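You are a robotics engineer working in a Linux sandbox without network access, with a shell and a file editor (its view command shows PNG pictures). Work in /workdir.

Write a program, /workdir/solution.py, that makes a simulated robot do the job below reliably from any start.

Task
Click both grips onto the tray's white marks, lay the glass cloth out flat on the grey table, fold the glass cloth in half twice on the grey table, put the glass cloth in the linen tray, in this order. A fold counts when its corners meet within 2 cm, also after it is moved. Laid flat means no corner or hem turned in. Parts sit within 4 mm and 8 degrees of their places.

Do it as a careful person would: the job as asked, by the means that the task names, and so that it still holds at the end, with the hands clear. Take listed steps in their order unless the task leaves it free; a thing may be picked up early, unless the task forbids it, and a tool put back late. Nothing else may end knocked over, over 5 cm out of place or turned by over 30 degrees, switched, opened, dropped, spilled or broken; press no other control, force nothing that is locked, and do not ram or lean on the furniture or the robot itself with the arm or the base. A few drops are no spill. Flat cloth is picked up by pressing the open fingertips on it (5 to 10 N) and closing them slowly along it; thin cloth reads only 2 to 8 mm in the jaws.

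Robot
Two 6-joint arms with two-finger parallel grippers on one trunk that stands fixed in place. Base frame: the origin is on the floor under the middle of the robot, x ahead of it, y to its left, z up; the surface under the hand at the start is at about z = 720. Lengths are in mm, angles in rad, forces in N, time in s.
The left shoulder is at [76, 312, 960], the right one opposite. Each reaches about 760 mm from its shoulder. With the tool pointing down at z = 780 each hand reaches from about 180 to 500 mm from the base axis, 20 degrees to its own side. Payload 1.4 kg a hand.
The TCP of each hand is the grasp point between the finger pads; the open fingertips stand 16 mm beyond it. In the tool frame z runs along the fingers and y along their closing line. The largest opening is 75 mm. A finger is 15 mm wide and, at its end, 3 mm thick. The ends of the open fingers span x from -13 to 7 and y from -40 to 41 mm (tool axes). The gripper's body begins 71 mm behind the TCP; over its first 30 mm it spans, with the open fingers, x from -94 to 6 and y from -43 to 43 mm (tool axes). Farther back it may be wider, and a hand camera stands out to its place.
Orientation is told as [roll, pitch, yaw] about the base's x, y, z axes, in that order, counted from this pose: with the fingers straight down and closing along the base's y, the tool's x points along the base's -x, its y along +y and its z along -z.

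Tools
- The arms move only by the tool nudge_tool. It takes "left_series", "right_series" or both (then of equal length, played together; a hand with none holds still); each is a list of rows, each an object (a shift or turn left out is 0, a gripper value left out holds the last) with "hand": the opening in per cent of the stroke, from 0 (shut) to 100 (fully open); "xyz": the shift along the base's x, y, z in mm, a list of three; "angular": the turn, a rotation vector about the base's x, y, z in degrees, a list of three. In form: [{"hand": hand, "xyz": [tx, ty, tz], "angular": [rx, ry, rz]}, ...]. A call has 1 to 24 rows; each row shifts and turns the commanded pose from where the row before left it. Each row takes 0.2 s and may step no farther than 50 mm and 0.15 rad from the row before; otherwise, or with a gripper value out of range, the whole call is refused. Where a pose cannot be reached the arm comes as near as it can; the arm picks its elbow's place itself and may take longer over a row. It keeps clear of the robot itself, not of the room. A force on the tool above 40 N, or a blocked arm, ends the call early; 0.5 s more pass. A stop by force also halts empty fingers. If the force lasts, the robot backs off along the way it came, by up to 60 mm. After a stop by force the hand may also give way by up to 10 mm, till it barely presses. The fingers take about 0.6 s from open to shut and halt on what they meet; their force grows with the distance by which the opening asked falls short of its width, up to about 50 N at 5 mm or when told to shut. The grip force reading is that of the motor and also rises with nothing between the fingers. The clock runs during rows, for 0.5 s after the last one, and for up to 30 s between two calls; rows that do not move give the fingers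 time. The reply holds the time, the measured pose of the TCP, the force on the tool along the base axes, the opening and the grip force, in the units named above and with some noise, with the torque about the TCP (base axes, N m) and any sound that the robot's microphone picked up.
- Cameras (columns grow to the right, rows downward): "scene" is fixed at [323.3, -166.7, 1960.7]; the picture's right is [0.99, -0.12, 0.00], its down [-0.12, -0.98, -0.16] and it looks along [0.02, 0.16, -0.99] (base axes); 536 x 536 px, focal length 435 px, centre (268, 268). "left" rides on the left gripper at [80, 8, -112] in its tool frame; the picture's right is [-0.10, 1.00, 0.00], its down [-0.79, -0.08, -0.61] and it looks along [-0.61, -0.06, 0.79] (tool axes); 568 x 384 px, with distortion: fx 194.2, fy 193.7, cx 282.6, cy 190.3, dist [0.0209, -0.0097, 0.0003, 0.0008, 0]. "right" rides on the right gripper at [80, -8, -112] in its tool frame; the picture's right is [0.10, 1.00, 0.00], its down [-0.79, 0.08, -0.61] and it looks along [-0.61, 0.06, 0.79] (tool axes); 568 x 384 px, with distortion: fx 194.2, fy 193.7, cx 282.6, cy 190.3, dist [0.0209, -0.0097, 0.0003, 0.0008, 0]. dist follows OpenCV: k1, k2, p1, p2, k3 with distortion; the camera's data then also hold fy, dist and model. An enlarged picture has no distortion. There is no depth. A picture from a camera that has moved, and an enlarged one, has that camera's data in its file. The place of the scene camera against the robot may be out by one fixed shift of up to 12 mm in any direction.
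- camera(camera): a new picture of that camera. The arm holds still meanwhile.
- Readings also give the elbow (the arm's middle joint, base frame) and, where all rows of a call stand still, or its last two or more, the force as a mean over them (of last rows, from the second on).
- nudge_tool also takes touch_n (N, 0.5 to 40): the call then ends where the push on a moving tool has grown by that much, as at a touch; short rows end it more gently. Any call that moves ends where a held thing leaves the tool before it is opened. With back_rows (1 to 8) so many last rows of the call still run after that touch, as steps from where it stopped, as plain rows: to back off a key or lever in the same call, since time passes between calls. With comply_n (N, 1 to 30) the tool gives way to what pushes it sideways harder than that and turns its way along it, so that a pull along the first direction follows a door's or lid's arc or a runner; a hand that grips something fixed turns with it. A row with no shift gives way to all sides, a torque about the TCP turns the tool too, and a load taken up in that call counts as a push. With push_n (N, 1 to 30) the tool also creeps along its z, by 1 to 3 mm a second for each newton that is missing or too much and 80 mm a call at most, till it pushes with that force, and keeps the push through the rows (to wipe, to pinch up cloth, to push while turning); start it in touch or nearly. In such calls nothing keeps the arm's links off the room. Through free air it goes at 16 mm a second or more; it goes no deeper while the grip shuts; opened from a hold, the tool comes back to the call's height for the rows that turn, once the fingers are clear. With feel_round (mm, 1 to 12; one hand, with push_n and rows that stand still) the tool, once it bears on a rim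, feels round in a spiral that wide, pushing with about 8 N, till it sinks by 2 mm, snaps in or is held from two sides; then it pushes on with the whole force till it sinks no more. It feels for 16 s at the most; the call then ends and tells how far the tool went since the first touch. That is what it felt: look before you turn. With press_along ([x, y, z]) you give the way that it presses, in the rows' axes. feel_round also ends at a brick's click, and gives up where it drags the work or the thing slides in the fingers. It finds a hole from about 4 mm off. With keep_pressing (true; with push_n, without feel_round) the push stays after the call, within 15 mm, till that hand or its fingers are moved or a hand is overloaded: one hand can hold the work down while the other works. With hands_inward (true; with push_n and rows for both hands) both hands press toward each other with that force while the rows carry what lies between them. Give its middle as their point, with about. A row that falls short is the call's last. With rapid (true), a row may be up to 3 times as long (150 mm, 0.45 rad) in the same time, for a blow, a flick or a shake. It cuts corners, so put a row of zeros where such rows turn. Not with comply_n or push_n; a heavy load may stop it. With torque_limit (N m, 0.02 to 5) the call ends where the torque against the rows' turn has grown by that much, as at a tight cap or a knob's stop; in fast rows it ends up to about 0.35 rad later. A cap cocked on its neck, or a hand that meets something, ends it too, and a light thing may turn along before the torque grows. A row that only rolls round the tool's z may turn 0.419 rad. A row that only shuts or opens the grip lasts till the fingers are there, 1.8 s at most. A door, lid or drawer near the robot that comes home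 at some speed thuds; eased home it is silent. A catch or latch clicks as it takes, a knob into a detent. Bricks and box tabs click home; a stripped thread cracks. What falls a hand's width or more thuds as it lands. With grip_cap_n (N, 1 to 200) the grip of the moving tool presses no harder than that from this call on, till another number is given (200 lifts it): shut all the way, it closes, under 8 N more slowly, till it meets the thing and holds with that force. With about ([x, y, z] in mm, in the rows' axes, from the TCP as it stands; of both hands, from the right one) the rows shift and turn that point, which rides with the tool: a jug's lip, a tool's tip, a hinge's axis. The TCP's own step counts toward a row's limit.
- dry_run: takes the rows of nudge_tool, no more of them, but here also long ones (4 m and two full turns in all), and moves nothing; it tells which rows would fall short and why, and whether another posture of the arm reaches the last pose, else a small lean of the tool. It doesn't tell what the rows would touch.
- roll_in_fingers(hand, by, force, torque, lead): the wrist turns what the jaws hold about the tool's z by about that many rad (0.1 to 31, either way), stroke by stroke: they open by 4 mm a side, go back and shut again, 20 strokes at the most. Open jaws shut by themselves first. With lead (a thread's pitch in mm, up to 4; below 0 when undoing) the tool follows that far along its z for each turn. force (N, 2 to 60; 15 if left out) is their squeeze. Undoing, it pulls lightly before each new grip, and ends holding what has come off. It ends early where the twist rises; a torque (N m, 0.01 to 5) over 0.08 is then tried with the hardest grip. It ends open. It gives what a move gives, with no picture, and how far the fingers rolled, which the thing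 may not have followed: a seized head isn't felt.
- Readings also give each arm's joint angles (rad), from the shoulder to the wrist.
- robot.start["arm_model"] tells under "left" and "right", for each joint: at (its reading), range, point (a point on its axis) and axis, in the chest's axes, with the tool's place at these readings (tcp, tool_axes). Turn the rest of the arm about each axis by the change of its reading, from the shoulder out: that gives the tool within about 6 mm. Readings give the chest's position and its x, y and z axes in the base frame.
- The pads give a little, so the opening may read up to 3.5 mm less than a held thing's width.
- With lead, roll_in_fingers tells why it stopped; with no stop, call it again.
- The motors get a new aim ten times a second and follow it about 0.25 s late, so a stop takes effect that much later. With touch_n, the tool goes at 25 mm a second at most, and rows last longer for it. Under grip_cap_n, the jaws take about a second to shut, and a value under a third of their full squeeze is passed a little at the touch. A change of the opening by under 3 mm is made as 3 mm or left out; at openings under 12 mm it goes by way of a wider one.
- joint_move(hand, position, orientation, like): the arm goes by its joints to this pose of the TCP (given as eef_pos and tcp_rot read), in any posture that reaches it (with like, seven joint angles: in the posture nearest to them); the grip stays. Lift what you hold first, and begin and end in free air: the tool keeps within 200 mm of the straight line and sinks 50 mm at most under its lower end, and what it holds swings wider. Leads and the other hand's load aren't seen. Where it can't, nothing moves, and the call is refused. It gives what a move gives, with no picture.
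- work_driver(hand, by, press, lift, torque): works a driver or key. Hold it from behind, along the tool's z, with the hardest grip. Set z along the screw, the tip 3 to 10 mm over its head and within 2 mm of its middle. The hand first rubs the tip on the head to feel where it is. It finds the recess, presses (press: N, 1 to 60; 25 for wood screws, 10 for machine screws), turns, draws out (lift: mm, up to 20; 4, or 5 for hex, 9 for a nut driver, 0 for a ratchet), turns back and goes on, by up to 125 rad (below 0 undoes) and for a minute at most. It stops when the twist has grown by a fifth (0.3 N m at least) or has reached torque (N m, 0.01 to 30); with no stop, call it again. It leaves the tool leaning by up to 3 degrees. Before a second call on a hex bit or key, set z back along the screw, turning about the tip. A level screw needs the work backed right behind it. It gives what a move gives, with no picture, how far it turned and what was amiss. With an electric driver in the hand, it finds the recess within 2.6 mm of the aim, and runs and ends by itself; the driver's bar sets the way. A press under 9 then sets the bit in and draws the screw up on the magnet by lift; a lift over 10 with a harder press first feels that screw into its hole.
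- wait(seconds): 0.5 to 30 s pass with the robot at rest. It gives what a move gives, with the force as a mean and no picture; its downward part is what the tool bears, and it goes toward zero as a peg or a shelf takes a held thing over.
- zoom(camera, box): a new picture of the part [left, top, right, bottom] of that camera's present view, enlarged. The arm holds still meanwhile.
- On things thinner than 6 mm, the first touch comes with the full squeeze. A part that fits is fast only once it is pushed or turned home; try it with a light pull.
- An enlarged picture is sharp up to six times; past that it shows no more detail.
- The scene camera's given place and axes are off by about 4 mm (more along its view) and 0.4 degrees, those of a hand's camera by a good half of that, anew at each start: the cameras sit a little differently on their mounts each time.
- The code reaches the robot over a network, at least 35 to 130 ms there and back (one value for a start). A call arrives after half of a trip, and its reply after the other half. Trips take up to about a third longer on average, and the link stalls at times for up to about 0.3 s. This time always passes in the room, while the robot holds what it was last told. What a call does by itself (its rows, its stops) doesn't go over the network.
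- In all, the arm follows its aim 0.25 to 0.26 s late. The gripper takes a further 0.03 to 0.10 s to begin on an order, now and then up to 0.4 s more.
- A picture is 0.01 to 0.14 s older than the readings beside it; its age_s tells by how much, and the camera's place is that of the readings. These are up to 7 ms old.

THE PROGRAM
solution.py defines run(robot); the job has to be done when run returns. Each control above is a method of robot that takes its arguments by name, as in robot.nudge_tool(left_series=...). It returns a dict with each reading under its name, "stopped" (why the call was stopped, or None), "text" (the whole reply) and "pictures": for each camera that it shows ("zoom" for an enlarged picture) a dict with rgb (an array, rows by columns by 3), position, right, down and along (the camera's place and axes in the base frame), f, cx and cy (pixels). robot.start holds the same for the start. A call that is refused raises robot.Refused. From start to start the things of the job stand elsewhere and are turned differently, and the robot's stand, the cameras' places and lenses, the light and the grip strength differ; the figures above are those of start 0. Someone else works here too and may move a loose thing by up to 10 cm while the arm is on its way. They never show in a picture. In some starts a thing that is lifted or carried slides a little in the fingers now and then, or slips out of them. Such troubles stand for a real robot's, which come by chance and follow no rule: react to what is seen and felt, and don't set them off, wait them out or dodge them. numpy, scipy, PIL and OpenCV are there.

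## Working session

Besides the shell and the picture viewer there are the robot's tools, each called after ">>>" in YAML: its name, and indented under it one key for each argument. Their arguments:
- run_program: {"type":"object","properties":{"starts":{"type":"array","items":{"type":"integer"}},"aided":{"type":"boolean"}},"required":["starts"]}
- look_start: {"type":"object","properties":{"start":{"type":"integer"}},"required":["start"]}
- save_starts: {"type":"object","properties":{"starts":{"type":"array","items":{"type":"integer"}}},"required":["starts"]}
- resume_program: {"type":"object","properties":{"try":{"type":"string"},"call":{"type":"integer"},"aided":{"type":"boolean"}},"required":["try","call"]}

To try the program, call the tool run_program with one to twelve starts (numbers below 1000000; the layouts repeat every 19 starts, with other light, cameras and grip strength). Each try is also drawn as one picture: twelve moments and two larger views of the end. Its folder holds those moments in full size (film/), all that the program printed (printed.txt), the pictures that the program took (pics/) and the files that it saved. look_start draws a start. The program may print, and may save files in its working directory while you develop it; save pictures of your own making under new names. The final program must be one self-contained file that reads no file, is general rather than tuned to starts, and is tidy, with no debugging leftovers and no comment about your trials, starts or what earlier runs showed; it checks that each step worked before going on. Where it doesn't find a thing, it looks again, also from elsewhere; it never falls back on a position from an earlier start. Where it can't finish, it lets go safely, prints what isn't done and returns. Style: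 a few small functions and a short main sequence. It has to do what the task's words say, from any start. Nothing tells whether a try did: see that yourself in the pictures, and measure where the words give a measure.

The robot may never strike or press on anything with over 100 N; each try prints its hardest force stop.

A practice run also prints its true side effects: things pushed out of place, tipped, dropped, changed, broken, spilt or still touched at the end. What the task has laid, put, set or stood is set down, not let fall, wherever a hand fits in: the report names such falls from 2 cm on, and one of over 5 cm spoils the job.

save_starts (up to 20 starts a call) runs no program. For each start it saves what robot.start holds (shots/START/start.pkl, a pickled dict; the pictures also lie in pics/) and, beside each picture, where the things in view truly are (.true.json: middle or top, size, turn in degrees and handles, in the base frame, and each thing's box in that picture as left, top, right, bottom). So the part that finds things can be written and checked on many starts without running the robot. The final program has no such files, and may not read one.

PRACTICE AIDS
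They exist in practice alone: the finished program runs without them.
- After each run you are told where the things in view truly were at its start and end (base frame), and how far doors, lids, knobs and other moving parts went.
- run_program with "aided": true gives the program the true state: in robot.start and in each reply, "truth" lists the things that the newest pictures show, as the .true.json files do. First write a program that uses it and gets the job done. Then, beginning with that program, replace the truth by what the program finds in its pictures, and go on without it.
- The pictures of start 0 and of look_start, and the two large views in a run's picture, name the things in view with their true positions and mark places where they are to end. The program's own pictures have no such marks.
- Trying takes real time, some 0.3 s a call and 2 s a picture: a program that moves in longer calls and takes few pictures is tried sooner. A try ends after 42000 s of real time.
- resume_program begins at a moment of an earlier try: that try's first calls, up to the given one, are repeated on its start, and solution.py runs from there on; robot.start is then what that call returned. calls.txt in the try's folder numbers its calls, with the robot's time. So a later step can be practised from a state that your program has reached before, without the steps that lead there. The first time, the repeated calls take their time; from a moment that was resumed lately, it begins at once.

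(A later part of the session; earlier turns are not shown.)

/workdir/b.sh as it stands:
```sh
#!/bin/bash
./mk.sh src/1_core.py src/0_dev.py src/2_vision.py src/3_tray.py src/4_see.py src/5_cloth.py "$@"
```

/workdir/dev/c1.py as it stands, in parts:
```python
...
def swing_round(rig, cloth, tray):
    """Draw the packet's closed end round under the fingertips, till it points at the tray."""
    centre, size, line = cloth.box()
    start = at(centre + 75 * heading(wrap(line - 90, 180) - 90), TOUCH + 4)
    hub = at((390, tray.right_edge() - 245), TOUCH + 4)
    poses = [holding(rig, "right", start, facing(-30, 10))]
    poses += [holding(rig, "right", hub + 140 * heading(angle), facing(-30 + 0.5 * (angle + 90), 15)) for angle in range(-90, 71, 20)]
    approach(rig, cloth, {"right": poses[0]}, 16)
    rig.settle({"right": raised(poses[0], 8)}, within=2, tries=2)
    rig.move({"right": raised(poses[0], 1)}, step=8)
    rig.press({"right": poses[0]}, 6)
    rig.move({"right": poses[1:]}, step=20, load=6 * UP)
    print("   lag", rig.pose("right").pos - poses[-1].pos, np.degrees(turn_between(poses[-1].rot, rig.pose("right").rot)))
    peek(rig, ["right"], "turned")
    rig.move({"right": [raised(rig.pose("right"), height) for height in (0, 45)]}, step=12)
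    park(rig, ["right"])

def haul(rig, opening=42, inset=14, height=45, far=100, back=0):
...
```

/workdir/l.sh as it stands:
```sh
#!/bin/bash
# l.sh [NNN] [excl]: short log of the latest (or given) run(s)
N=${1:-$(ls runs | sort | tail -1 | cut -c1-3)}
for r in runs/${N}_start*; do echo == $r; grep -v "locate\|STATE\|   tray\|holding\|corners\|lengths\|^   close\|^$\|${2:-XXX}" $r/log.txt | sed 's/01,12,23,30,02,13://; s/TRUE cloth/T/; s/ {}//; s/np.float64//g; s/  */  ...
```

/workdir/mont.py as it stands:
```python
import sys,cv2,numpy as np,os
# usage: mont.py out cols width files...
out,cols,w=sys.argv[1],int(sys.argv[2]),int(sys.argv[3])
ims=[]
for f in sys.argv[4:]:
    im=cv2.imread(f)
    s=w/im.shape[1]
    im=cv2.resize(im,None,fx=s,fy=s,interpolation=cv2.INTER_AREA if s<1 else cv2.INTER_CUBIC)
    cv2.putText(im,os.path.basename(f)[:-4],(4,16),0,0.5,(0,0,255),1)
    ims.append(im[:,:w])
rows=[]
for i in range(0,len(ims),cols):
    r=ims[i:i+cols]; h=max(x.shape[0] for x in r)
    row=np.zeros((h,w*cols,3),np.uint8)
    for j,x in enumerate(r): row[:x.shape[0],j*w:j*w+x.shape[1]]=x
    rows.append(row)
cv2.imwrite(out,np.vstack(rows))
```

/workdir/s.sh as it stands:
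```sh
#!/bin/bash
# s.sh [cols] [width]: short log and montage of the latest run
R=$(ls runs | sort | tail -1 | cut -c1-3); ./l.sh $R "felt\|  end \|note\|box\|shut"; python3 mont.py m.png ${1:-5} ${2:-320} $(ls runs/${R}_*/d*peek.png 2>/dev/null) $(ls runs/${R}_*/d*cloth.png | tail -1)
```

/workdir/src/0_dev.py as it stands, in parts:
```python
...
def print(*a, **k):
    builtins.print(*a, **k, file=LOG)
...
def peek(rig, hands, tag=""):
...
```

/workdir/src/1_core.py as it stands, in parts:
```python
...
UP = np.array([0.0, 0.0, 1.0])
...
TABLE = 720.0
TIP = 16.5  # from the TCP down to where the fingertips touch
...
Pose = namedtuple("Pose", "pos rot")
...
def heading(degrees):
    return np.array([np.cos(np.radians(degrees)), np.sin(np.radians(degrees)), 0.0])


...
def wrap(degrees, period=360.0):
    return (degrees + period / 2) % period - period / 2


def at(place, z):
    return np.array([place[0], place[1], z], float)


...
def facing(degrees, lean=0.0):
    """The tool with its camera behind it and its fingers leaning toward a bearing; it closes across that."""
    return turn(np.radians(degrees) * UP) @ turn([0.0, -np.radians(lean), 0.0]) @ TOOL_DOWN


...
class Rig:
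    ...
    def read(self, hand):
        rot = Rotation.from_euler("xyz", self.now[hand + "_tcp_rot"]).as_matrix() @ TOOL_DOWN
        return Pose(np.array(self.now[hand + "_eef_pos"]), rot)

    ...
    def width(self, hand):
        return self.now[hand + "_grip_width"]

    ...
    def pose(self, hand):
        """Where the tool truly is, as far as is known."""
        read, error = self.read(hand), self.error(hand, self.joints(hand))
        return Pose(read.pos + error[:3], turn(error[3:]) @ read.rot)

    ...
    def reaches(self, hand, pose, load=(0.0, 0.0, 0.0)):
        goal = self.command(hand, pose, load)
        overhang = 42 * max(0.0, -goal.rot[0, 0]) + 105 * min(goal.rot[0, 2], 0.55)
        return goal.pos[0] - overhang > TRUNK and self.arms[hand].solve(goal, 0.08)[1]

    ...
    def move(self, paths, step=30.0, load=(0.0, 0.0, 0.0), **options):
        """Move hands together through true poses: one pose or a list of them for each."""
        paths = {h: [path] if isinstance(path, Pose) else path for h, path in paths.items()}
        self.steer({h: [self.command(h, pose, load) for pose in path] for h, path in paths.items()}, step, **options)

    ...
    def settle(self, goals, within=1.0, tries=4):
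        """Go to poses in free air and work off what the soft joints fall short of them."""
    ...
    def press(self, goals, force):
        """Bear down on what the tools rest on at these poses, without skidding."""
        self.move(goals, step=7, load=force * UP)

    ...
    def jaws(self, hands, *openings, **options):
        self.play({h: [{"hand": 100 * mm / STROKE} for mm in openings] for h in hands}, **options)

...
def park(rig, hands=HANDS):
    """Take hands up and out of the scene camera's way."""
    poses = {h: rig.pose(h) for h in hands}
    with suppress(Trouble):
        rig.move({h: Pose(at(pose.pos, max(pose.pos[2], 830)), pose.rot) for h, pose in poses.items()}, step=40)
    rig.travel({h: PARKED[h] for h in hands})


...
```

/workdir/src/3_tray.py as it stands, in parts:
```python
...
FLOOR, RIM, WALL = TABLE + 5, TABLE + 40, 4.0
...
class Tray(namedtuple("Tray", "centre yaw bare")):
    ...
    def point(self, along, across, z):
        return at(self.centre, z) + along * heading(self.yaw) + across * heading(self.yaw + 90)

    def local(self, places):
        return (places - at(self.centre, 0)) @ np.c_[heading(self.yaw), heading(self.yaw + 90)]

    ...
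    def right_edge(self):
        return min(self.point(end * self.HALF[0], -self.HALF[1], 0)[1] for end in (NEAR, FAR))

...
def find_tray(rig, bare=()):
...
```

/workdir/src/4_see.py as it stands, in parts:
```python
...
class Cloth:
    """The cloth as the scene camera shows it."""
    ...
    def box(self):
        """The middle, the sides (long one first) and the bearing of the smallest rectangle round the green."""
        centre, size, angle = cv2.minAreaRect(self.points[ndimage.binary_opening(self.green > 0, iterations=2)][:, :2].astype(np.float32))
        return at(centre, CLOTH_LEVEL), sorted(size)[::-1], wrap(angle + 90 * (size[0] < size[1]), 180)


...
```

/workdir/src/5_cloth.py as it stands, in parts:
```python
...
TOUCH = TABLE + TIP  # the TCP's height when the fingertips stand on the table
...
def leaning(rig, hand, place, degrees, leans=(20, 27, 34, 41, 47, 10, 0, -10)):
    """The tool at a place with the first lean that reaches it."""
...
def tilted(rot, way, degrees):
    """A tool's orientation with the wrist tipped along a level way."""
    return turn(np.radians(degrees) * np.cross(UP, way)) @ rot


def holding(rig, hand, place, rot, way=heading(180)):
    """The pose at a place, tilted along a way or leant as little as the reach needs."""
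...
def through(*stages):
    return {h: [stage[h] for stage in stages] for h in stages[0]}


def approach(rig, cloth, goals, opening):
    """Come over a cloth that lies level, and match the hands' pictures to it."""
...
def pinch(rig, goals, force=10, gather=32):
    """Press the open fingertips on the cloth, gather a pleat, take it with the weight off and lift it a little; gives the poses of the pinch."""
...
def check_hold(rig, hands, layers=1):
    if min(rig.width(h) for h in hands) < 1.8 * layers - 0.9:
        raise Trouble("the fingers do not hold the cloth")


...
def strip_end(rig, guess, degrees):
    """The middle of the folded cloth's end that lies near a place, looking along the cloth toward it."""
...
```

>>> resume_program:
  try: "110_start43"
  call: 350
  aided: true

```text
start 43: the program ran to its end; ended at 369 s after 32 calls; force stops 0; side effects: none; picture: runs/118_start43/film.png
truly, at the start (base frame, mm): linen tray middle [447.0, 250.0, 740.0], turned -99.0 degrees; tray grip middle [401.0, 278.0, 736.0], turned -99.0 degrees; tray grip middle [493.0, 222.0, 736.0], turned -99.0 degrees; glass cloth middle [489.0, -268.0, 738.0], its own corners [[434.0, -154.0, 721.0], [576.0, -178.0, 721.0], [482.0, -300.0, 743.0], [325.0, -360.0, 722.0]], 30% lying open; grey table top [597.0, -61.0, 720.0], turned -90.0 degrees; linen tray top [447.0, 250.0, 725.0], turned -9.0 degrees
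truly, at the end (base frame, mm): linen tray middle [447.0, 253.0, 740.0], turned -99.0 degrees; tray grip middle [285.0, 277.0, 759.0], turned -99.0 degrees; tray grip middle [608.0, 228.0, 759.0], turned -99.0 degrees; glass cloth middle [389.0, -14.0, 723.0], its own corners [[258.0, -78.0, 722.0], [260.0, -70.0, 721.0], [263.0, -58.0, 732.0], [260.0, -63.0, 730.0]], 27% lying open; grey table top [597.0, -61.0, 720.0], turned -90.0 degrees; linen tray top [447.0, 253.0, 725.0], turned -9.0 degrees
FAILED Trouble('a place on the cloth is out of reach')
```

```bash
cd /workdir && ./s.sh 4 400
```

```text
== runs/118_start43
 T [[343, 20, 722], [351, 19, 721], [363, 18, 732], [358, 21, 729]] 0.26 739.0 [ 8.1 16.3 6.6 16.6 22.4 10.8]
 lag [ 9.4 -4.4 -1.2] [-1.2 -1. -0.6]
 peek turned [[447, -33, 739]] c0 [258 -78 722] 0-3 [ -2 -16 -8] 1-2 [ -3 -12 -11] 0-1 [-2 -8 1] 3-2 [-3 -4 -2]
 T [[258, -78, 722], [260, -70, 721], [263, -58, 732], [260, -63, 730]] 0.27 739.0 [ 8.3 16.6 6.2 17.1 22.9 11.4]
 packet [385.2 -26.9 722. ] [254.42410278320312, 154.76885986328125] 76.77545166015625 [ -16.3 -265.4]
Traceback (most recent call last):
 File "solution.py", line 1330, in run
 TESTS(rig)
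 ~~~~~^^^^^
 File "solution.py", line 1324, in <lambda>
 TESTS = lambda rig: both(rig)
 ~~~~^^^^^
 File "solution.py", line 1321, in both
 haul(rig, **k)
 ~~~~^^^^^^^^^^
 File "solution.py", line 1302, in haul
 upright = leaning(rig, "left", at(end - inset * way, TOUCH + 2), line, (10, 0, 20, 27, 34))
 File "solution.py", line 936, in leaning
 raise Trouble("a place on the cloth is out of reach")
<run_path>.Trouble: a place on the cloth is out of reach
 T [[258, -78, 722], [260, -70, 721], [263, -58, 732], [260, -63, 730]] 0.27 739.0 [ 8.3 16.6 6.2 17.1 22.9 11.4]
```

View /workdir/m.png

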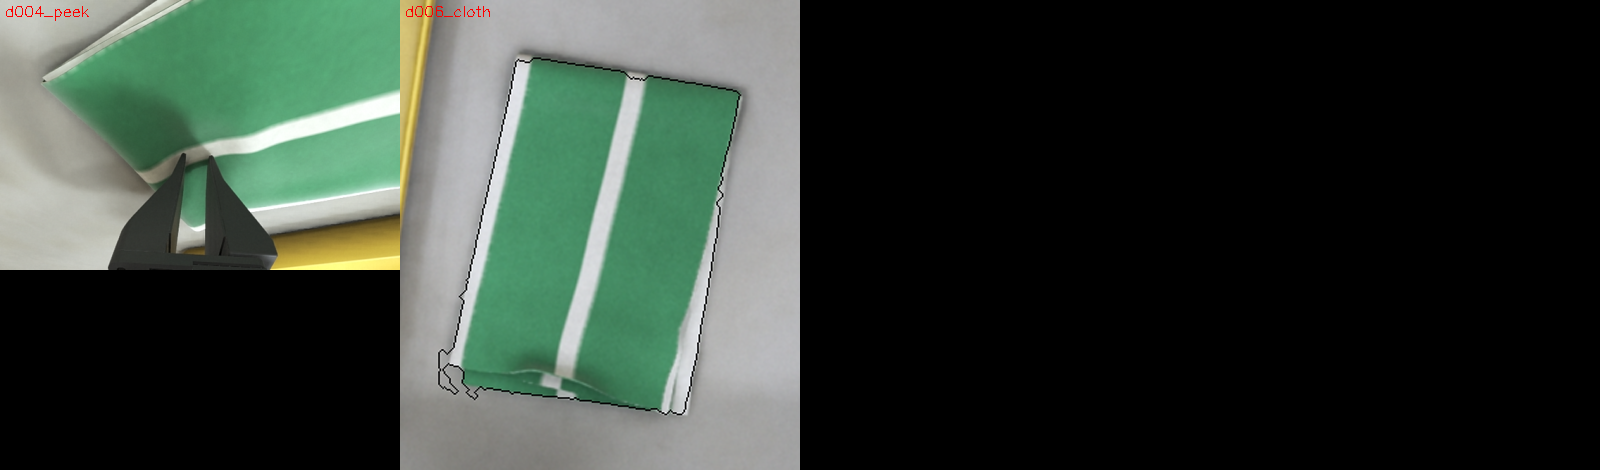

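```bash
cd /workdir; python3 - <<'EOF'
s = open("dev/c1.py").read()
s = s.replace('start, facing(-30, 10))]', 'start, facing(-55))]').replace("facing(-30 + 0.5 * (angle + 90), 15)) for angle in range(-90, 71, 20)]", "facing(angle + 35)) for angle in range(-90, 81, 17)]")
open("dev/c1.py", "w").write(s)
EOF
./x4.py c1 "lambda rig: both(rig)" 110_start43:6 110_start41:7 110_start44:8 >/dev/null
```

```text
(no output)
```

>>> resume_program:
  try: "110_start43"
  call: 350
  aided: true

```text
start 43: the program ran to its end; ended at 411 s after 67 calls; force stops 0; side effects: none; picture: runs/119_start43/film.png
truly, at the start (base frame, mm): linen tray middle [447.0, 250.0, 740.0], turned -99.0 degrees; tray grip middle [401.0, 278.0, 736.0], turned -99.0 degrees; tray grip middle [493.0, 222.0, 736.0], turned -99.0 degrees; glass cloth middle [489.0, -268.0, 738.0], its own corners [[434.0, -154.0, 721.0], [576.0, -178.0, 721.0], [482.0, -300.0, 743.0], [325.0, -360.0, 722.0]], 30% lying open; grey table top [597.0, -61.0, 720.0], turned -90.0 degrees; linen tray top [447.0, 250.0, 725.0], turned -9.0 degrees
truly, at the end (base frame, mm): linen tray middle [447.0, 253.0, 740.0], turned -99.0 degrees; tray grip middle [285.0, 277.0, 759.0], turned -99.0 degrees; tray grip middle [608.0, 228.0, 759.0], turned -99.0 degrees; glass cloth middle [449.0, 277.0, 732.0], its own corners [[515.0, 143.0, 728.0], [511.0, 139.0, 726.0], [508.0, 167.0, 736.0], [503.0, 157.0, 736.0]], 24% lying open; grey table top [597.0, -61.0, 720.0], turned -90.0 degrees; linen tray top [447.0, 253.0, 725.0], turned -9.0 degrees
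```

```bash
cd /workdir && ./s.sh 5 320
```

```text
== runs/119_start43
 T [[343, 20, 722], [351, 19, 721], [363, 18, 732], [358, 21, 729]] 0.26 739.0 [ 8.1 16.3 6.6 16.6 22.4 10.8]
 lag [ 9.1 -1. -0.3] [-0.5 -1.1 -0.5]
 peek turned [[423, -23, 740]] c0 [ 453 -232 722] 0-3 [14 -5 -9] 1-2 [ 10 -7 -12] 0-1 [ 7 -3 1] 3-2 [ 3 -5 -2]
 T [[454, -232, 722], [446, -229, 721], [436, -222, 733], [440, -227, 731]] 0.27 739.0 [ 8.6 17.1 6.7 17.4 23.3 11.8]
 packet [ 406.7 -102.3 722. ] [255.3662872314453, 154.64039611816406] -22.514381408691406 [ 16.3 -336.8]
 peek pressed [[450, -7, 739]] c0 [ 454 -232 722] 0-3 [14 -5 -9] 1-2 [ 10 -7 -12] 0-1 [ 8 -3 1] 3-2 [ 4 -5 -2]
 peek gathered [[449, -13, 738]] c0 [ 455 -223 722] 0-3 [14 -6 -8] 1-2 [ 8 -7 -12] 0-1 [ 8 -4 1] 3-2 [ 2 -5 -3]
 peek pinched [4.9] [[448, -8, 756]] c0 [ 454 -220 722] 0-3 [ 13 -10 -8] 1-2 [ 3 -14 -11] 0-1 [ 8 -3 1] 3-2 [-2 -7 -2]
 peek in [] c0 [516 143 728] 0-3 [ 13 -14 -8] 1-2 [ 3 -28 -10] 0-1 [5 4 2] 3-2 [ -5 -10 0]
 peek low [] c0 [516 143 728] 0-3 [ 13 -14 -8] 1-2 [ 3 -28 -10] 0-1 [5 4 2] 3-2 [ -5 -10 0]
 peek open [[457, 340, 781]] c0 [515 143 728] 0-3 [ 12 -14 -8] 1-2 [ 3 -28 -10] 0-1 [4 4 2] 3-2 [ -5 -10 0]
 T [[515, 143, 728], [511, 139, 726], [508, 167, 736], [503, 157, 736]] 0.24 770.0 [ 6. 29.9 11.2 20.1 26.2 22.1]
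```

View /workdir/m.png

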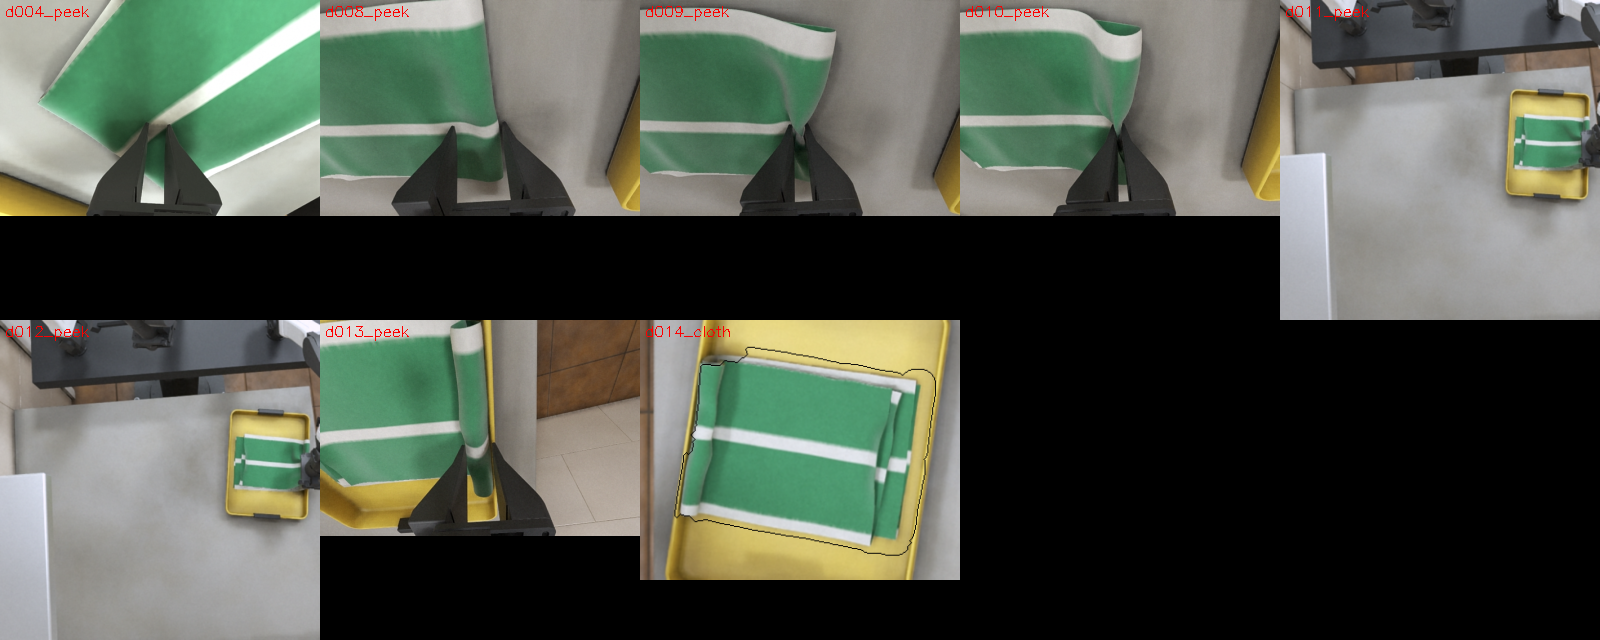

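```bash
cd /workdir; cat >> dev/c1.py <<'EOF'

def haul2(rig, tilt=45, opening=36, push=12, height=30, far=108):
    tray, cloth = find_tray(rig), Cloth(rig)
    centre, size, line = cloth.box()
    line = wrap(line - 90, 180)
    print("   packet", centre, size, line, tray.local(centre))
    way = heading(line + 90)
    end = strip_end(rig, centre + size[0] / 2 * way, line + 90)
    def wedge(place, degrees, tilt, opening):
        ahead = heading(degrees + 90)
        rot = tilted(facing(degrees, 0), ahead, tilt)
        return {"left": Pose(place - TIP * rot[:, 2] - (opening / 2 + 3) * rot[:, 1], rot)}
    def scoop(inside, opening, z=0):
        return wedge(at(end - inside * way, TABLE + z), line, tilt, opening)
    print("   reach", rig.reaches("left", scoop(0, opening)["left"]), scoop(0, opening)["left"].rot[:, 1])
    approach(rig, cloth, scoop(-12, opening), opening)
    rig.settle(scoop(-12, opening, 6))
    rig.press(scoop(-12, opening), 3)
    peek(rig, ["left"], "down")
    rig.move(scoop(push, opening), step=8, load=3 * UP)
    peek(rig, ["left"], "under")
    openings = np.linspace(opening, 6, 5)[1:]
    with suppress(Trouble):
        rig.move(through(*(scoop(push, o) for o in openings)), load=2 * UP, openings=openings)
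    rig.jaws(["left"], 0)
    rig.move(scoop(0, 5, 25), step=12)
    peek(rig, ["left"], f"pinched {[rig.width('left')]}")
    a, c = tray.local(end)
    def over(along, across, z, share=1.0, t=tilt):
        return wedge(tray.point(along, across, z), line + share * (tray.yaw - line), t, 5)
    rig.move(through(over(a, c + 30, RIM + height, 0.1), over(0, -125, RIM + height, 0.6)), step=12)
    peek(rig, [], "rim")
    rig.move(over(0, 0, RIM + height), step=12)
    peek(rig, [], "mid")
    rig.move(over(0, far, RIM + height, t=25), step=12)
    peek(rig, [], "in")
    rig.move(over(0, far + 5, RIM + 2, t=10), step=12)
    rig.jaws(["left"], 14, 24, 24)
    peek(rig, ["left"], "open")
    rig.move(over(0, far + 10, RIM + 70, t=10), step=12)
    park(rig)
EOF
./x4.py c1 "lambda rig: haul2(rig)" 119_start43:1
```

```text
119_start43 resume at ['372', '365.9', 's', 'nudge_tool']
built
```

>>> resume_program:
  try: "119_start43"
  call: 372
  aided: true

```text
start 43: the program ran to its end; ended at 401 s after 45 calls; force stops 0; side effects: none; picture: runs/120_start43/film.png
truly, at the start (base frame, mm): linen tray middle [447.0, 250.0, 740.0], turned -99.0 degrees; tray grip middle [401.0, 278.0, 736.0], turned -99.0 degrees; tray grip middle [493.0, 222.0, 736.0], turned -99.0 degrees; glass cloth middle [489.0, -268.0, 738.0], its own corners [[434.0, -154.0, 721.0], [576.0, -178.0, 721.0], [482.0, -300.0, 743.0], [325.0, -360.0, 722.0]], 30% lying open; grey table top [597.0, -61.0, 720.0], turned -90.0 degrees; linen tray top [447.0, 250.0, 725.0], turned -9.0 degrees
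truly, at the end (base frame, mm): linen tray middle [447.0, 253.0, 740.0], turned -99.0 degrees; tray grip middle [285.0, 277.0, 759.0], turned -99.0 degrees; tray grip middle [608.0, 228.0, 759.0], turned -99.0 degrees; glass cloth middle [412.0, -92.0, 723.0], its own corners [[454.0, -233.0, 722.0], [447.0, -229.0, 721.0], [436.0, -223.0, 733.0], [440.0, -228.0, 730.0]], 27% lying open; grey table top [597.0, -61.0, 720.0], turned -90.0 degrees; linen tray top [447.0, 253.0, 725.0], turned -9.0 degrees
```

```bash
cd /workdir && ./s.sh 5 320
```

```text
== runs/120_start43
 T [[454, -232, 722], [446, -229, 721], [436, -222, 733], [440, -227, 731]] 0.27 739.0 [ 8.6 17.1 6.7 17.4 23.3 11.8]
 packet [ 406.7 -102.3 722. ] [255.3662872314453, 154.616455078125] -22.514381408691406 [ 16.3 -336.7]
 reach True [ 0.3 0.7 -0.7]
 peek down [[455, 20, 743]] c0 [ 454 -232 722] 0-3 [14 -5 -9] 1-2 [ 10 -7 -12] 0-1 [ 8 -3 1] 3-2 [ 4 -5 -2]
 peek under [[454, 12, 744]] c0 [ 454 -232 722] 0-3 [14 -5 -9] 1-2 [ 10 -7 -12] 0-1 [ 8 -3 1] 3-2 [ 4 -5 -2]
 peek pinched [0.0] [[452, 18, 755]] c0 [ 454 -233 722] 0-3 [14 -5 -8] 1-2 [ 11 -6 -12] 0-1 [ 7 -4 1] 3-2 [ 4 -5 -3]
 peek rim [] c0 [ 454 -233 722] 0-3 [14 -5 -8] 1-2 [ 11 -6 -12] 0-1 [ 7 -4 1] 3-2 [ 4 -5 -3]
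 peek mid [] c0 [ 454 -233 722] 0-3 [14 -5 -8] 1-2 [ 11 -6 -12] 0-1 [ 7 -4 1] 3-2 [ 4 -5 -3]
 peek in [] c0 [ 454 -233 722] 0-3 [14 -5 -8] 1-2 [ 11 -6 -12] 0-1 [ 7 -4 1] 3-2 [ 4 -5 -3]
 peek open [[454, 343, 776]] c0 [ 454 -233 722] 0-3 [14 -5 -8] 1-2 [ 11 -6 -12] 0-1 [ 7 -4 1] 3-2 [ 4 -5 -3]
 T [[454, -233, 722], [447, -229, 721], [436, -223, 733], [440, -228, 730]] 0.27 739.0 [ 8.1 17.3 7.1 16.9 23.3 11.4]
```

View /workdir/m.png

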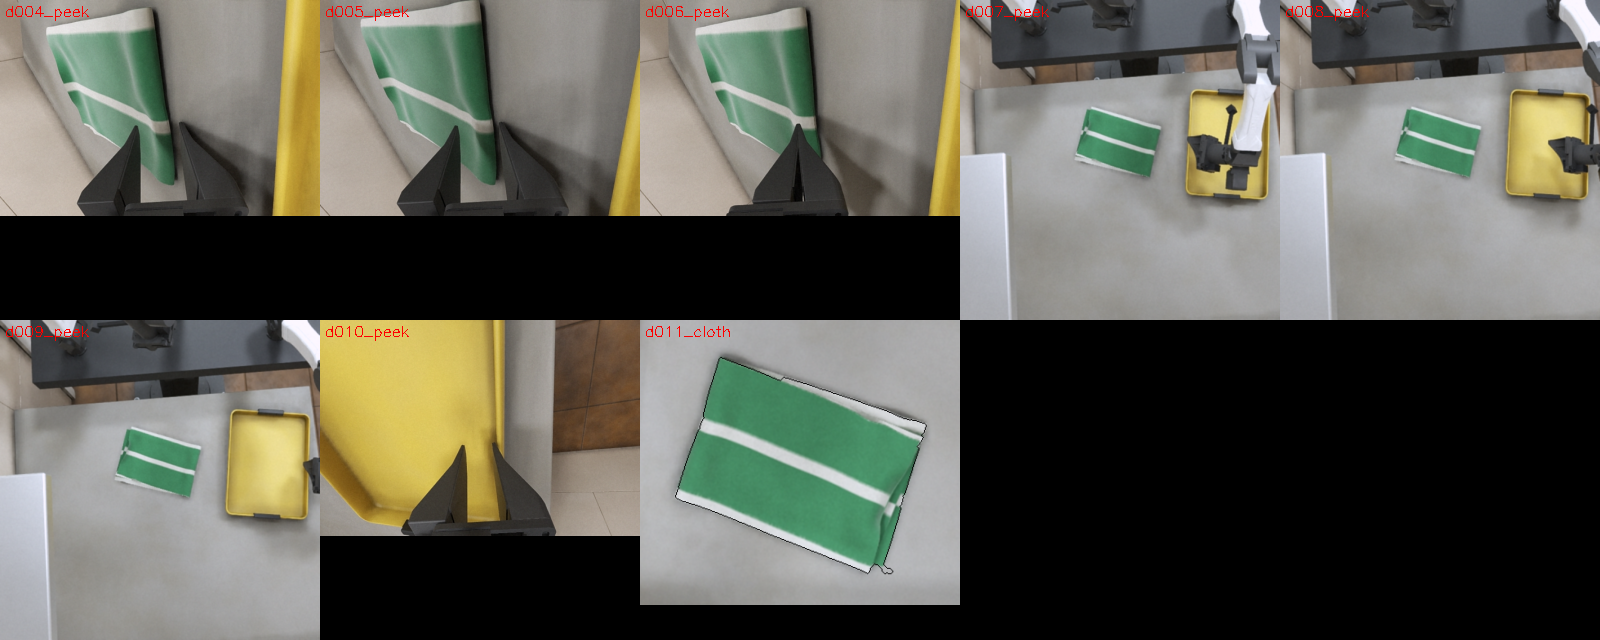

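```bash
cd /workdir && python3 - <<'EOF'
s = open("dev/c1.py").read()
s = s.replace('''    rig.move(scoop(push, opening), step=8, load=3 * UP)
''', '''    extra = 0
    for _ in range(4):
        rig.move(scoop(push + extra, opening), step=8, load=2 * UP + 2 * way)
        miss = (rig.pose("left").pos - scoop(push, opening)["left"].pos) @ way
        print("   short", round(miss, 1), rig.pose("left").pos - scoop(push, opening)["left"].pos)
        if miss < 3: break
        extra += miss
''').replace("scoop(push, o) for o in openings)), load=2 * UP,", "scoop(push + extra, o) for o in openings)), load=2 * UP + 2 * way,")
s = s.replace('''    a, c = tray.local(end)
''', '''    check_hold(rig, ["left"])
    a, c = tray.local(end)
''')
open("dev/c1.py", "w").write(s)
EOF
./x4.py c1 "lambda rig: haul2(rig, push=18)" 119_start43:1 >/dev/null
```

```text
(no output)
```

>>> resume_program:
  try: "119_start43"
  call: 372
  aided: true

```text
start 43: the program ran to its end; ended at 401 s after 45 calls; force stops 0; side effects: none; picture: runs/121_start43/film.png
truly, at the start (base frame, mm): linen tray middle [447.0, 250.0, 740.0], turned -99.0 degrees; tray grip middle [401.0, 278.0, 736.0], turned -99.0 degrees; tray grip middle [493.0, 222.0, 736.0], turned -99.0 degrees; glass cloth middle [489.0, -268.0, 738.0], its own corners [[434.0, -154.0, 721.0], [576.0, -178.0, 721.0], [482.0, -300.0, 743.0], [325.0, -360.0, 722.0]], 30% lying open; grey table top [597.0, -61.0, 720.0], turned -90.0 degrees; linen tray top [447.0, 250.0, 725.0], turned -9.0 degrees
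truly, at the end (base frame, mm): linen tray middle [447.0, 253.0, 740.0], turned -99.0 degrees; tray grip middle [285.0, 277.0, 759.0], turned -99.0 degrees; tray grip middle [608.0, 228.0, 759.0], turned -99.0 degrees; glass cloth middle [450.0, 257.0, 730.0], its own corners [[518.0, 121.0, 739.0], [514.0, 121.0, 738.0], [508.0, 145.0, 738.0], [510.0, 140.0, 736.0]], 26% lying open; grey table top [597.0, -61.0, 720.0], turned -90.0 degrees; linen tray top [447.0, 253.0, 725.0], turned -9.0 degrees
```

```bash
cd /workdir && ./s.sh 4 320
```

```text
== runs/121_start43
 T [[454, -232, 722], [446, -229, 721], [436, -222, 733], [440, -227, 731]] 0.27 739.0 [ 8.6 17.1 6.7 17.4 23.3 11.8]
 packet [ 406.7 -102.3 722. ] [255.3662872314453, 154.64039611816406] -22.514381408691406 [ 16.3 -336.7]
 reach True [ 0.3 0.7 -0.7]
 peek down [[456, 20, 744]] c0 [ 454 -232 722] 0-3 [14 -5 -9] 1-2 [ 10 -7 -12] 0-1 [ 8 -3 1] 3-2 [ 4 -5 -2]
 short 1.3 [ 1.8 0.6 -1.8]
 peek under [[447, -9, 745]] c0 [ 454 -233 722] 0-3 [14 -5 -8] 1-2 [ 11 -5 -12] 0-1 [ 7 -4 1] 3-2 [ 4 -4 -3]
 peek pinched [3.2] [[452, 16, 756]] c0 [ 457 -225 722] 0-3 [ 10 -15 -7] 1-2 [ 6 -16 -11] 0-1 [ 7 -4 1] 3-2 [ 3 -5 -3]
 peek rim [] c0 [496 -90 722] 0-3 [ 14 -12 -7] 1-2 [ 10 -15 -11] 0-1 [ 8 -1 1] 3-2 [ 4 -4 -3]
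 peek mid [] c0 [506 17 722] 0-3 [ 11 -17 -5] 1-2 [ 6 -19 -9] 0-1 [ 8 -2 1] 3-2 [ 3 -4 -3]
 peek in [] c0 [518 121 741] 0-3 [ 9 -18 5] 1-2 [ 6 -22 1] 0-1 [5 0 2] 3-2 [ 2 -4 -2]
 peek open [[455, 341, 777]] c0 [518 121 739] 0-3 [ 8 -19 3] 1-2 [ 6 -24 0] 0-1 [4 0 1] 3-2 [ 2 -5 -2]
 T [[518, 121, 739], [514, 121, 738], [508, 145, 738], [510, 140, 736]] 0.26 755.0 [ 4.1 24.7 5.7 20.8 26. 19.5]
```

View /workdir/m.png

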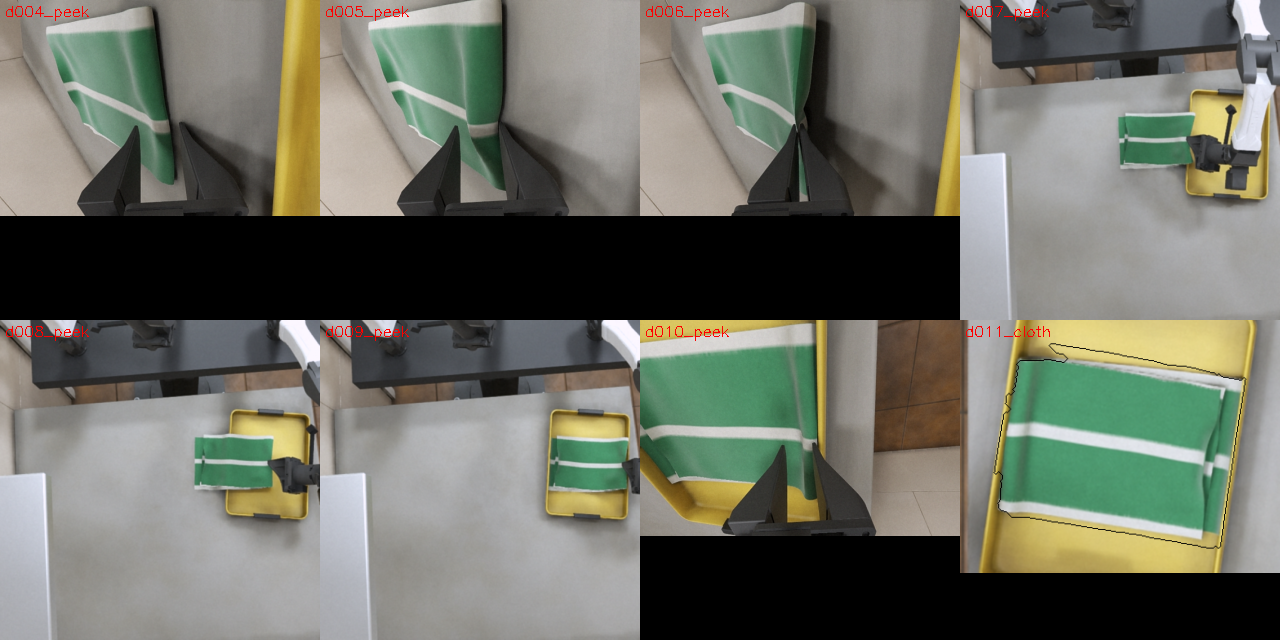

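```bash
cd /workdir; python3 - <<'EOF'
s = open("dev/c1.py").read()
s = s.replace('''    rig.move(over(0, far, RIM + height, t=25), step=12)''', '''    rig.move(over(0, far, RIM + height, t=tilt), step=12)''')
s = s.replace('''    rig.move(over(0, far + 5, RIM + 2, t=10), step=12)''', '''    rig.move(through(over(0, far - 8, RIM + 15, t=25), over(0, 112, RIM - 8, t=5)), step=12)''')
s = s.replace('''rig.jaws(["left"], 14, 24, 24)
    peek(rig, ["left"], "open")
    rig.move(over(0, far + 10, RIM + 70, t=10), step=12)''', '''rig.jaws(["left"], 14, 18, 18)
    peek(rig, ["left"], "open")
    rig.move(over(0, 116, RIM + 70, t=5), step=12)''')
open("dev/c1.py", "w").write(s)
EOF
./x4.py c1 "lambda rig: haul2(rig, push=20, tilt=60, opening=32, far=126)" 119_start43:1 >/dev/null
```

```text
(no output)
```

>>> resume_program:
  try: "119_start43"
  call: 372
  aided: true

```text
start 43: the program ran to its end; ended at 381 s after 18 calls; force stops 1, the hardest at 40 N; side effects: none; picture: runs/122_start43/film.png
truly, at the start (base frame, mm): linen tray middle [447.0, 250.0, 740.0], turned -99.0 degrees; tray grip middle [401.0, 278.0, 736.0], turned -99.0 degrees; tray grip middle [493.0, 222.0, 736.0], turned -99.0 degrees; glass cloth middle [489.0, -268.0, 738.0], its own corners [[434.0, -154.0, 721.0], [576.0, -178.0, 721.0], [482.0, -300.0, 743.0], [325.0, -360.0, 722.0]], 30% lying open; grey table top [597.0, -61.0, 720.0], turned -90.0 degrees; linen tray top [447.0, 250.0, 725.0], turned -9.0 degrees
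truly, at the end (base frame, mm): linen tray middle [447.0, 253.0, 740.0], turned -99.0 degrees; tray grip middle [285.0, 277.0, 759.0], turned -99.0 degrees; tray grip middle [608.0, 228.0, 759.0], turned -99.0 degrees; glass cloth middle [413.0, -90.0, 723.0], its own corners [[454.0, -232.0, 722.0], [446.0, -229.0, 721.0], [436.0, -222.0, 733.0], [440.0, -227.0, 731.0]], 27% lying open; grey table top [597.0, -61.0, 720.0], turned -90.0 degrees; linen tray top [447.0, 253.0, 725.0], turned -9.0 degrees
FAILED Trouble('stopped in row 3 (left hand): the force on the tool passed its limit at 40 N (the readings are from after the stop); the commanded pose is now the measured one')
```

```bash
cd /workdir && ./s.sh 4 320
```

```text
== runs/122_start43
 T [[454, -232, 722], [446, -229, 721], [436, -222, 733], [440, -227, 731]] 0.27 739.0 [ 8.6 17.1 6.7 17.4 23.3 11.8]
 packet [ 406.7 -102.3 722. ] [255.3662872314453, 154.64039611816406] -22.514381408691406 [ 16.3 -336.7]
 reach True [ 0.2 0.5 -0.9]
[self.command(h, pose, load) for pose in path] for h, path in paths.items()}, step, **options)
 ~~~~~~~~~~^^^^^^^^^^^^^^^^^^^^^^^^^^^^^^^^^^^^^^^^^^^^^^^^^^^^^^^^^^^^^^^^^^^^^^^^^^^^^^^^^^^^^^^^^^^^^^^^^^^
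 File "solution.py", line 217, in steer
 self.play(rows, **options)
 ~~~~~~~~~^^^^^^^^^^^^^^^^^
 File "solution.py", line 205, in play
 raise Trouble(self.now["stopped"] or "a place is out of reach")
<run_path>.Trouble: stopped in row 3 (left hand): the force on the tool passed its limit at 40 N (the readings are from after the stop); the commanded pose is now the measured one
 T [[454, -232, 722], [446, -229, 721], [436, -222, 733], [440, -227, 731]] 0.27 739.0 [ 8.6 17.1 6.7 17.4 23.3 11.8]
```

View /workdir/m.png

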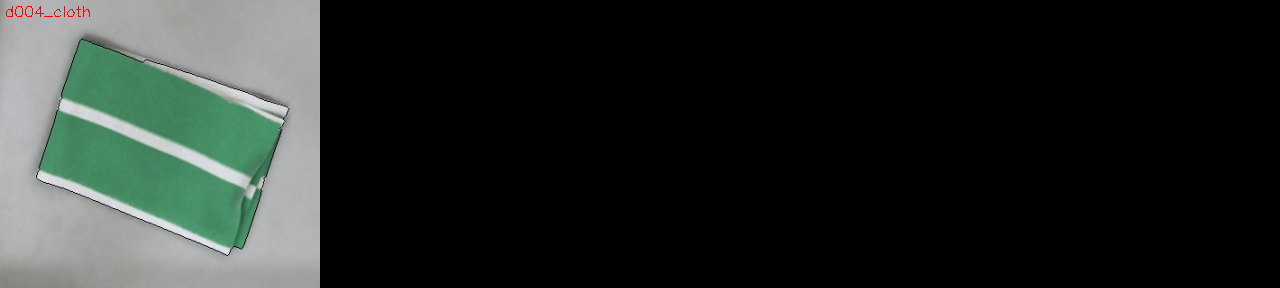

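```bash
cd /workdir; python3 - <<'EOF'
s = open("dev/c1.py").read()
s = s.replace("hub = at((390, tray.right_edge() - 245), TOUCH + 4)", "hub = at((410, tray.right_edge() - 380), TOUCH + 4)").replace("hub + 140 * heading(angle), facing(angle + 35)) for angle in range(-90, 81, 17)]", "hub + 120 * heading(angle), facing(angle + 35)) for angle in range(-90, 91, 18)]")
s = s.replace("    haul(rig, **k)", "    haul2(rig, **k)")
open("dev/c1.py", "w").write(s)
EOF
./x4.py c1 "lambda rig: both(rig, push=20, tilt=58, opening=32, far=126)" 110_start43:6 110_start41:7 110_start44:8 >/dev/null
```

```text
(no output)
```

>>> resume_program:
  try: "110_start43"
  call: 350
  aided: true

```text
start 43: the program ran to its end; ended at 400 s after 59 calls; force stops 0; side effects: none; picture: runs/123_start43/film.png
truly, at the start (base frame, mm): linen tray middle [447.0, 250.0, 740.0], turned -99.0 degrees; tray grip middle [401.0, 278.0, 736.0], turned -99.0 degrees; tray grip middle [493.0, 222.0, 736.0], turned -99.0 degrees; glass cloth middle [489.0, -268.0, 738.0], its own corners [[434.0, -154.0, 721.0], [576.0, -178.0, 721.0], [482.0, -300.0, 743.0], [325.0, -360.0, 722.0]], 30% lying open; grey table top [597.0, -61.0, 720.0], turned -90.0 degrees; linen tray top [447.0, 250.0, 725.0], turned -9.0 degrees
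truly, at the end (base frame, mm): linen tray middle [447.0, 253.0, 740.0], turned -99.0 degrees; tray grip middle [285.0, 277.0, 759.0], turned -99.0 degrees; tray grip middle [608.0, 228.0, 759.0], turned -99.0 degrees; glass cloth middle [445.0, 167.0, 736.0], its own corners [[516.0, 48.0, 722.0], [508.0, 50.0, 721.0], [506.0, 75.0, 730.0], [508.0, 71.0, 725.0]], 24% lying open; grey table top [597.0, -61.0, 720.0], turned -90.0 degrees; linen tray top [447.0, 253.0, 725.0], turned -9.0 degrees
FAILED Trouble('a place is out of reach')
```

```bash
cd /workdir && ./s.sh 5 300
```

```text
== runs/123_start43
 T [[343, 20, 722], [351, 19, 721], [363, 18, 732], [358, 21, 729]] 0.26 739.0 [ 8.1 16.3 6.6 16.6 22.4 10.8]
 lag [ 8.7 -0.4 -1.2] [-0.2 -0.7 -0.4]
 peek turned [[419, -175, 739]] c0 [ 474 -377 722] 0-3 [14 -4 -9] 1-2 [ 11 -5 -12] 0-1 [ 8 -3 1] 3-2 [ 5 -4 -2]
 T [[474, -376, 722], [467, -374, 721], [456, -369, 733], [460, -373, 731]] 0.27 739.0 [ 7.3 17. 6. 16.9 22.2 12.2]
 packet [ 408.4 -252.4 722. ] [256.2282409667969, 154.86703491210938] -14.701675415039062 [ 40.4 -484.9]
 reach True [ 0.1 0.5 -0.8]
 peek down [[442, -117, 742]] c0 [ 474 -376 722] 0-3 [14 -3 -9] 1-2 [ 11 -5 -12] 0-1 [ 7 -2 1] 3-2 [ 4 -4 -2]
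 short 1.7 [-0.5 1.8 -2.1]
 peek under [[435, -148, 743]] c0 [ 475 -376 722] 0-3 [14 -2 -8] 1-2 [ 12 -4 -12] 0-1 [ 7 -2 1] 3-2 [ 5 -4 -3]
 peek pinched [2.8] [[439, -121, 749]] c0 [ 476 -369 722] 0-3 [ 13 -14 -7] 1-2 [ 8 -17 -11] 0-1 [ 8 -2 1] 3-2 [ 3 -5 -3]
 peek rim [] c0 [502 -98 722] 0-3 [ 15 -12 -7] 1-2 [ 10 -16 -11] 0-1 [ 8 -1 1] 3-2 [ 3 -5 -3]
 peek mid [] c0 [515 17 722] 0-3 [ 12 -17 -6] 1-2 [ 6 -20 -10] 0-1 [ 8 -1 1] 3-2 [ 2 -4 -3]
 t=tilt), step=12)
 ~~~~~~~~^^^^^^^^^^^^^^^^^^^^^^^^^^^^^^^^^^^^^^^^^^^^^
 File "solution.py", line 222, in move
 self.steer({h: [self.command(h, pose, load) for pose in path] for h, path in paths.items()}, step, **options)
 ~~~~~~~~~~^^^^^^^^^^^^^^^^^^^^^^^^^^^^^^^^^^^^^^^^^^^^^^^^^^^^^^^^^^^^^^^^^^^^^^^^^^^^^^^^^^^^^^^^^^^^^^^^^^^
 File "solution.py", line 217, in steer
 self.play(rows, **options)
 ~~~~~~~~~^^^^^^^^^^^^^^^^^
 File "solution.py", line 205, in play
 raise Trouble(self.now["stopped"] or "a place is out of reach")
<run_path>.Trouble: a place is out of reach
 T [[516, 48, 722], [508, 50, 721], [506, 75, 730], [508, 71, 725]] 0.24 771.0 [ 8.3 26.6 6.7 24.5 29.9 21.4]
```

View /workdir/m.png

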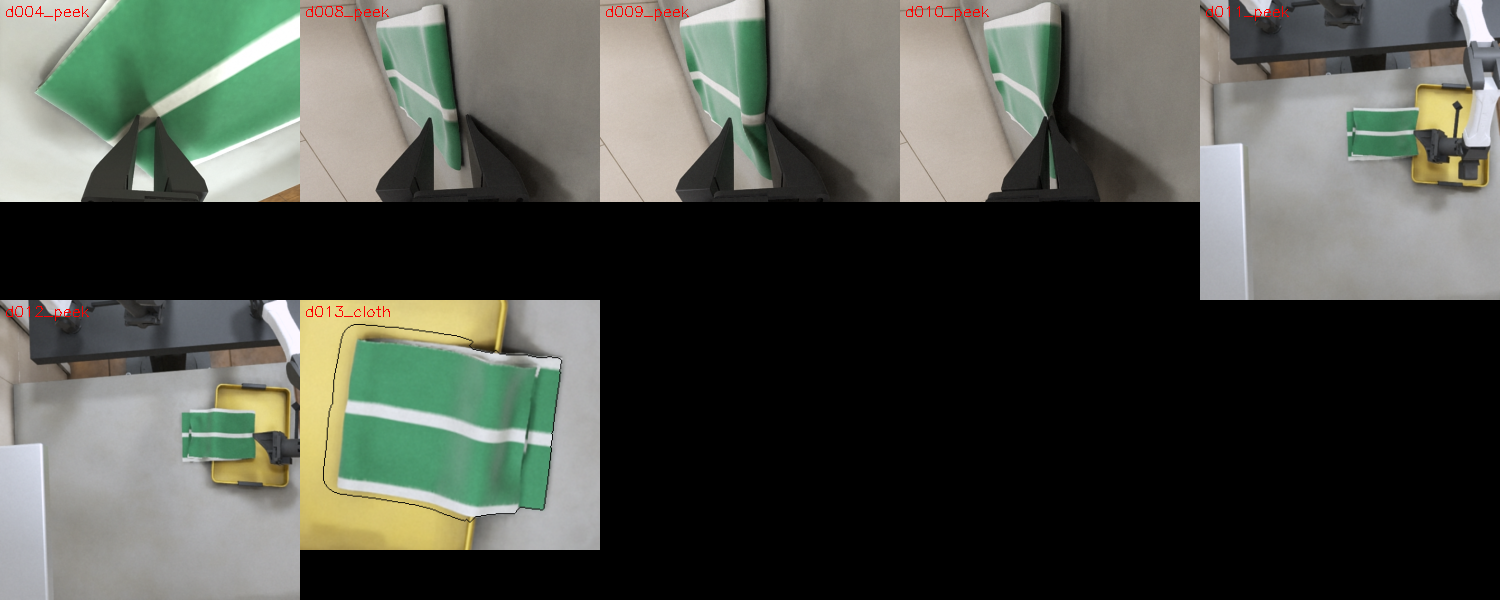

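```bash
cd /workdir; cat >> dev/c1.py <<'EOF'

def haul3(rig, opening=72, inset=68, height=42, far=62):
    tray, cloth = find_tray(rig), Cloth(rig)
    centre, size, line = cloth.box()
    line = wrap(line - 90, 180)
    way = heading(line + 90)
    end = strip_end(rig, centre + size[0] / 2 * way, line + 90)
    goals = {"left": leaning(rig, "left", at(end - inset * way, TOUCH + 4), line, (10, 0, 20, 27, 34, 41))}
    print("   packet", centre, size, line, tray.local(centre), np.degrees(np.arccos(-goals["left"].rot[2, 2])))
    approach(rig, cloth, goals, opening)
    start = pinch(rig, goals, force=13, gather=70)["left"].pos
    a, c = tray.local(start)
    def over(along, across, z, share=1.0):
        return {"left": holding(rig, "left", tray.point(along, across, z + TIP), facing(line + share * (tray.yaw - line), 10))}
    rig.move(through(over(a, c + 30, TABLE + 30, 0.1), over(0, -215, RIM + height, 0.8), over(0, -125, RIM + height)), step=12)
    peek(rig, [], "rim")
    rig.move(over(0, -30, RIM + height), step=12)
    peek(rig, [], "mid")
    rig.move(through(over(0, far - 30, RIM + height), over(0, far, RIM + height - 15)), step=12)
    peek(rig, [], "in")
    rig.move(over(0, far, FLOOR + 22), step=12)
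    peek(rig, ["left"], "low")
    openings = (20, 35, 50)
    rig.move(through(*(over(0, far + o / 2 - 5, FLOOR + 20) for o in openings)), openings=openings)
    peek(rig, ["left"], "open")
    rig.move(over(0, far + 20, RIM + 70), step=12)
    park(rig)
EOF
./x4.py c1 "lambda rig: haul3(rig)" 119_start43:1 >/dev/null
```

```text
(no output)
```

>>> resume_program:
  try: "119_start43"
  call: 372
  aided: true

```text
start 43: the program ran to its end; ended at 416 s after 51 calls; force stops 0; side effects: none; picture: runs/124_start43/film.png
truly, at the start (base frame, mm): linen tray middle [447.0, 250.0, 740.0], turned -99.0 degrees; tray grip middle [401.0, 278.0, 736.0], turned -99.0 degrees; tray grip middle [493.0, 222.0, 736.0], turned -99.0 degrees; glass cloth middle [489.0, -268.0, 738.0], its own corners [[434.0, -154.0, 721.0], [576.0, -178.0, 721.0], [482.0, -300.0, 743.0], [325.0, -360.0, 722.0]], 30% lying open; grey table top [597.0, -61.0, 720.0], turned -90.0 degrees; linen tray top [447.0, 250.0, 725.0], turned -9.0 degrees
truly, at the end (base frame, mm): linen tray middle [447.0, 253.0, 740.0], turned -99.0 degrees; tray grip middle [285.0, 277.0, 759.0], turned -99.0 degrees; tray grip middle [608.0, 228.0, 759.0], turned -99.0 degrees; glass cloth middle [450.0, 277.0, 734.0], its own corners [[515.0, 153.0, 727.0], [511.0, 153.0, 726.0], [511.0, 178.0, 734.0], [503.0, 163.0, 735.0]], 20% lying open; grey table top [597.0, -61.0, 720.0], turned -90.0 degrees; linen tray top [447.0, 253.0, 725.0], turned -9.0 degrees
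```

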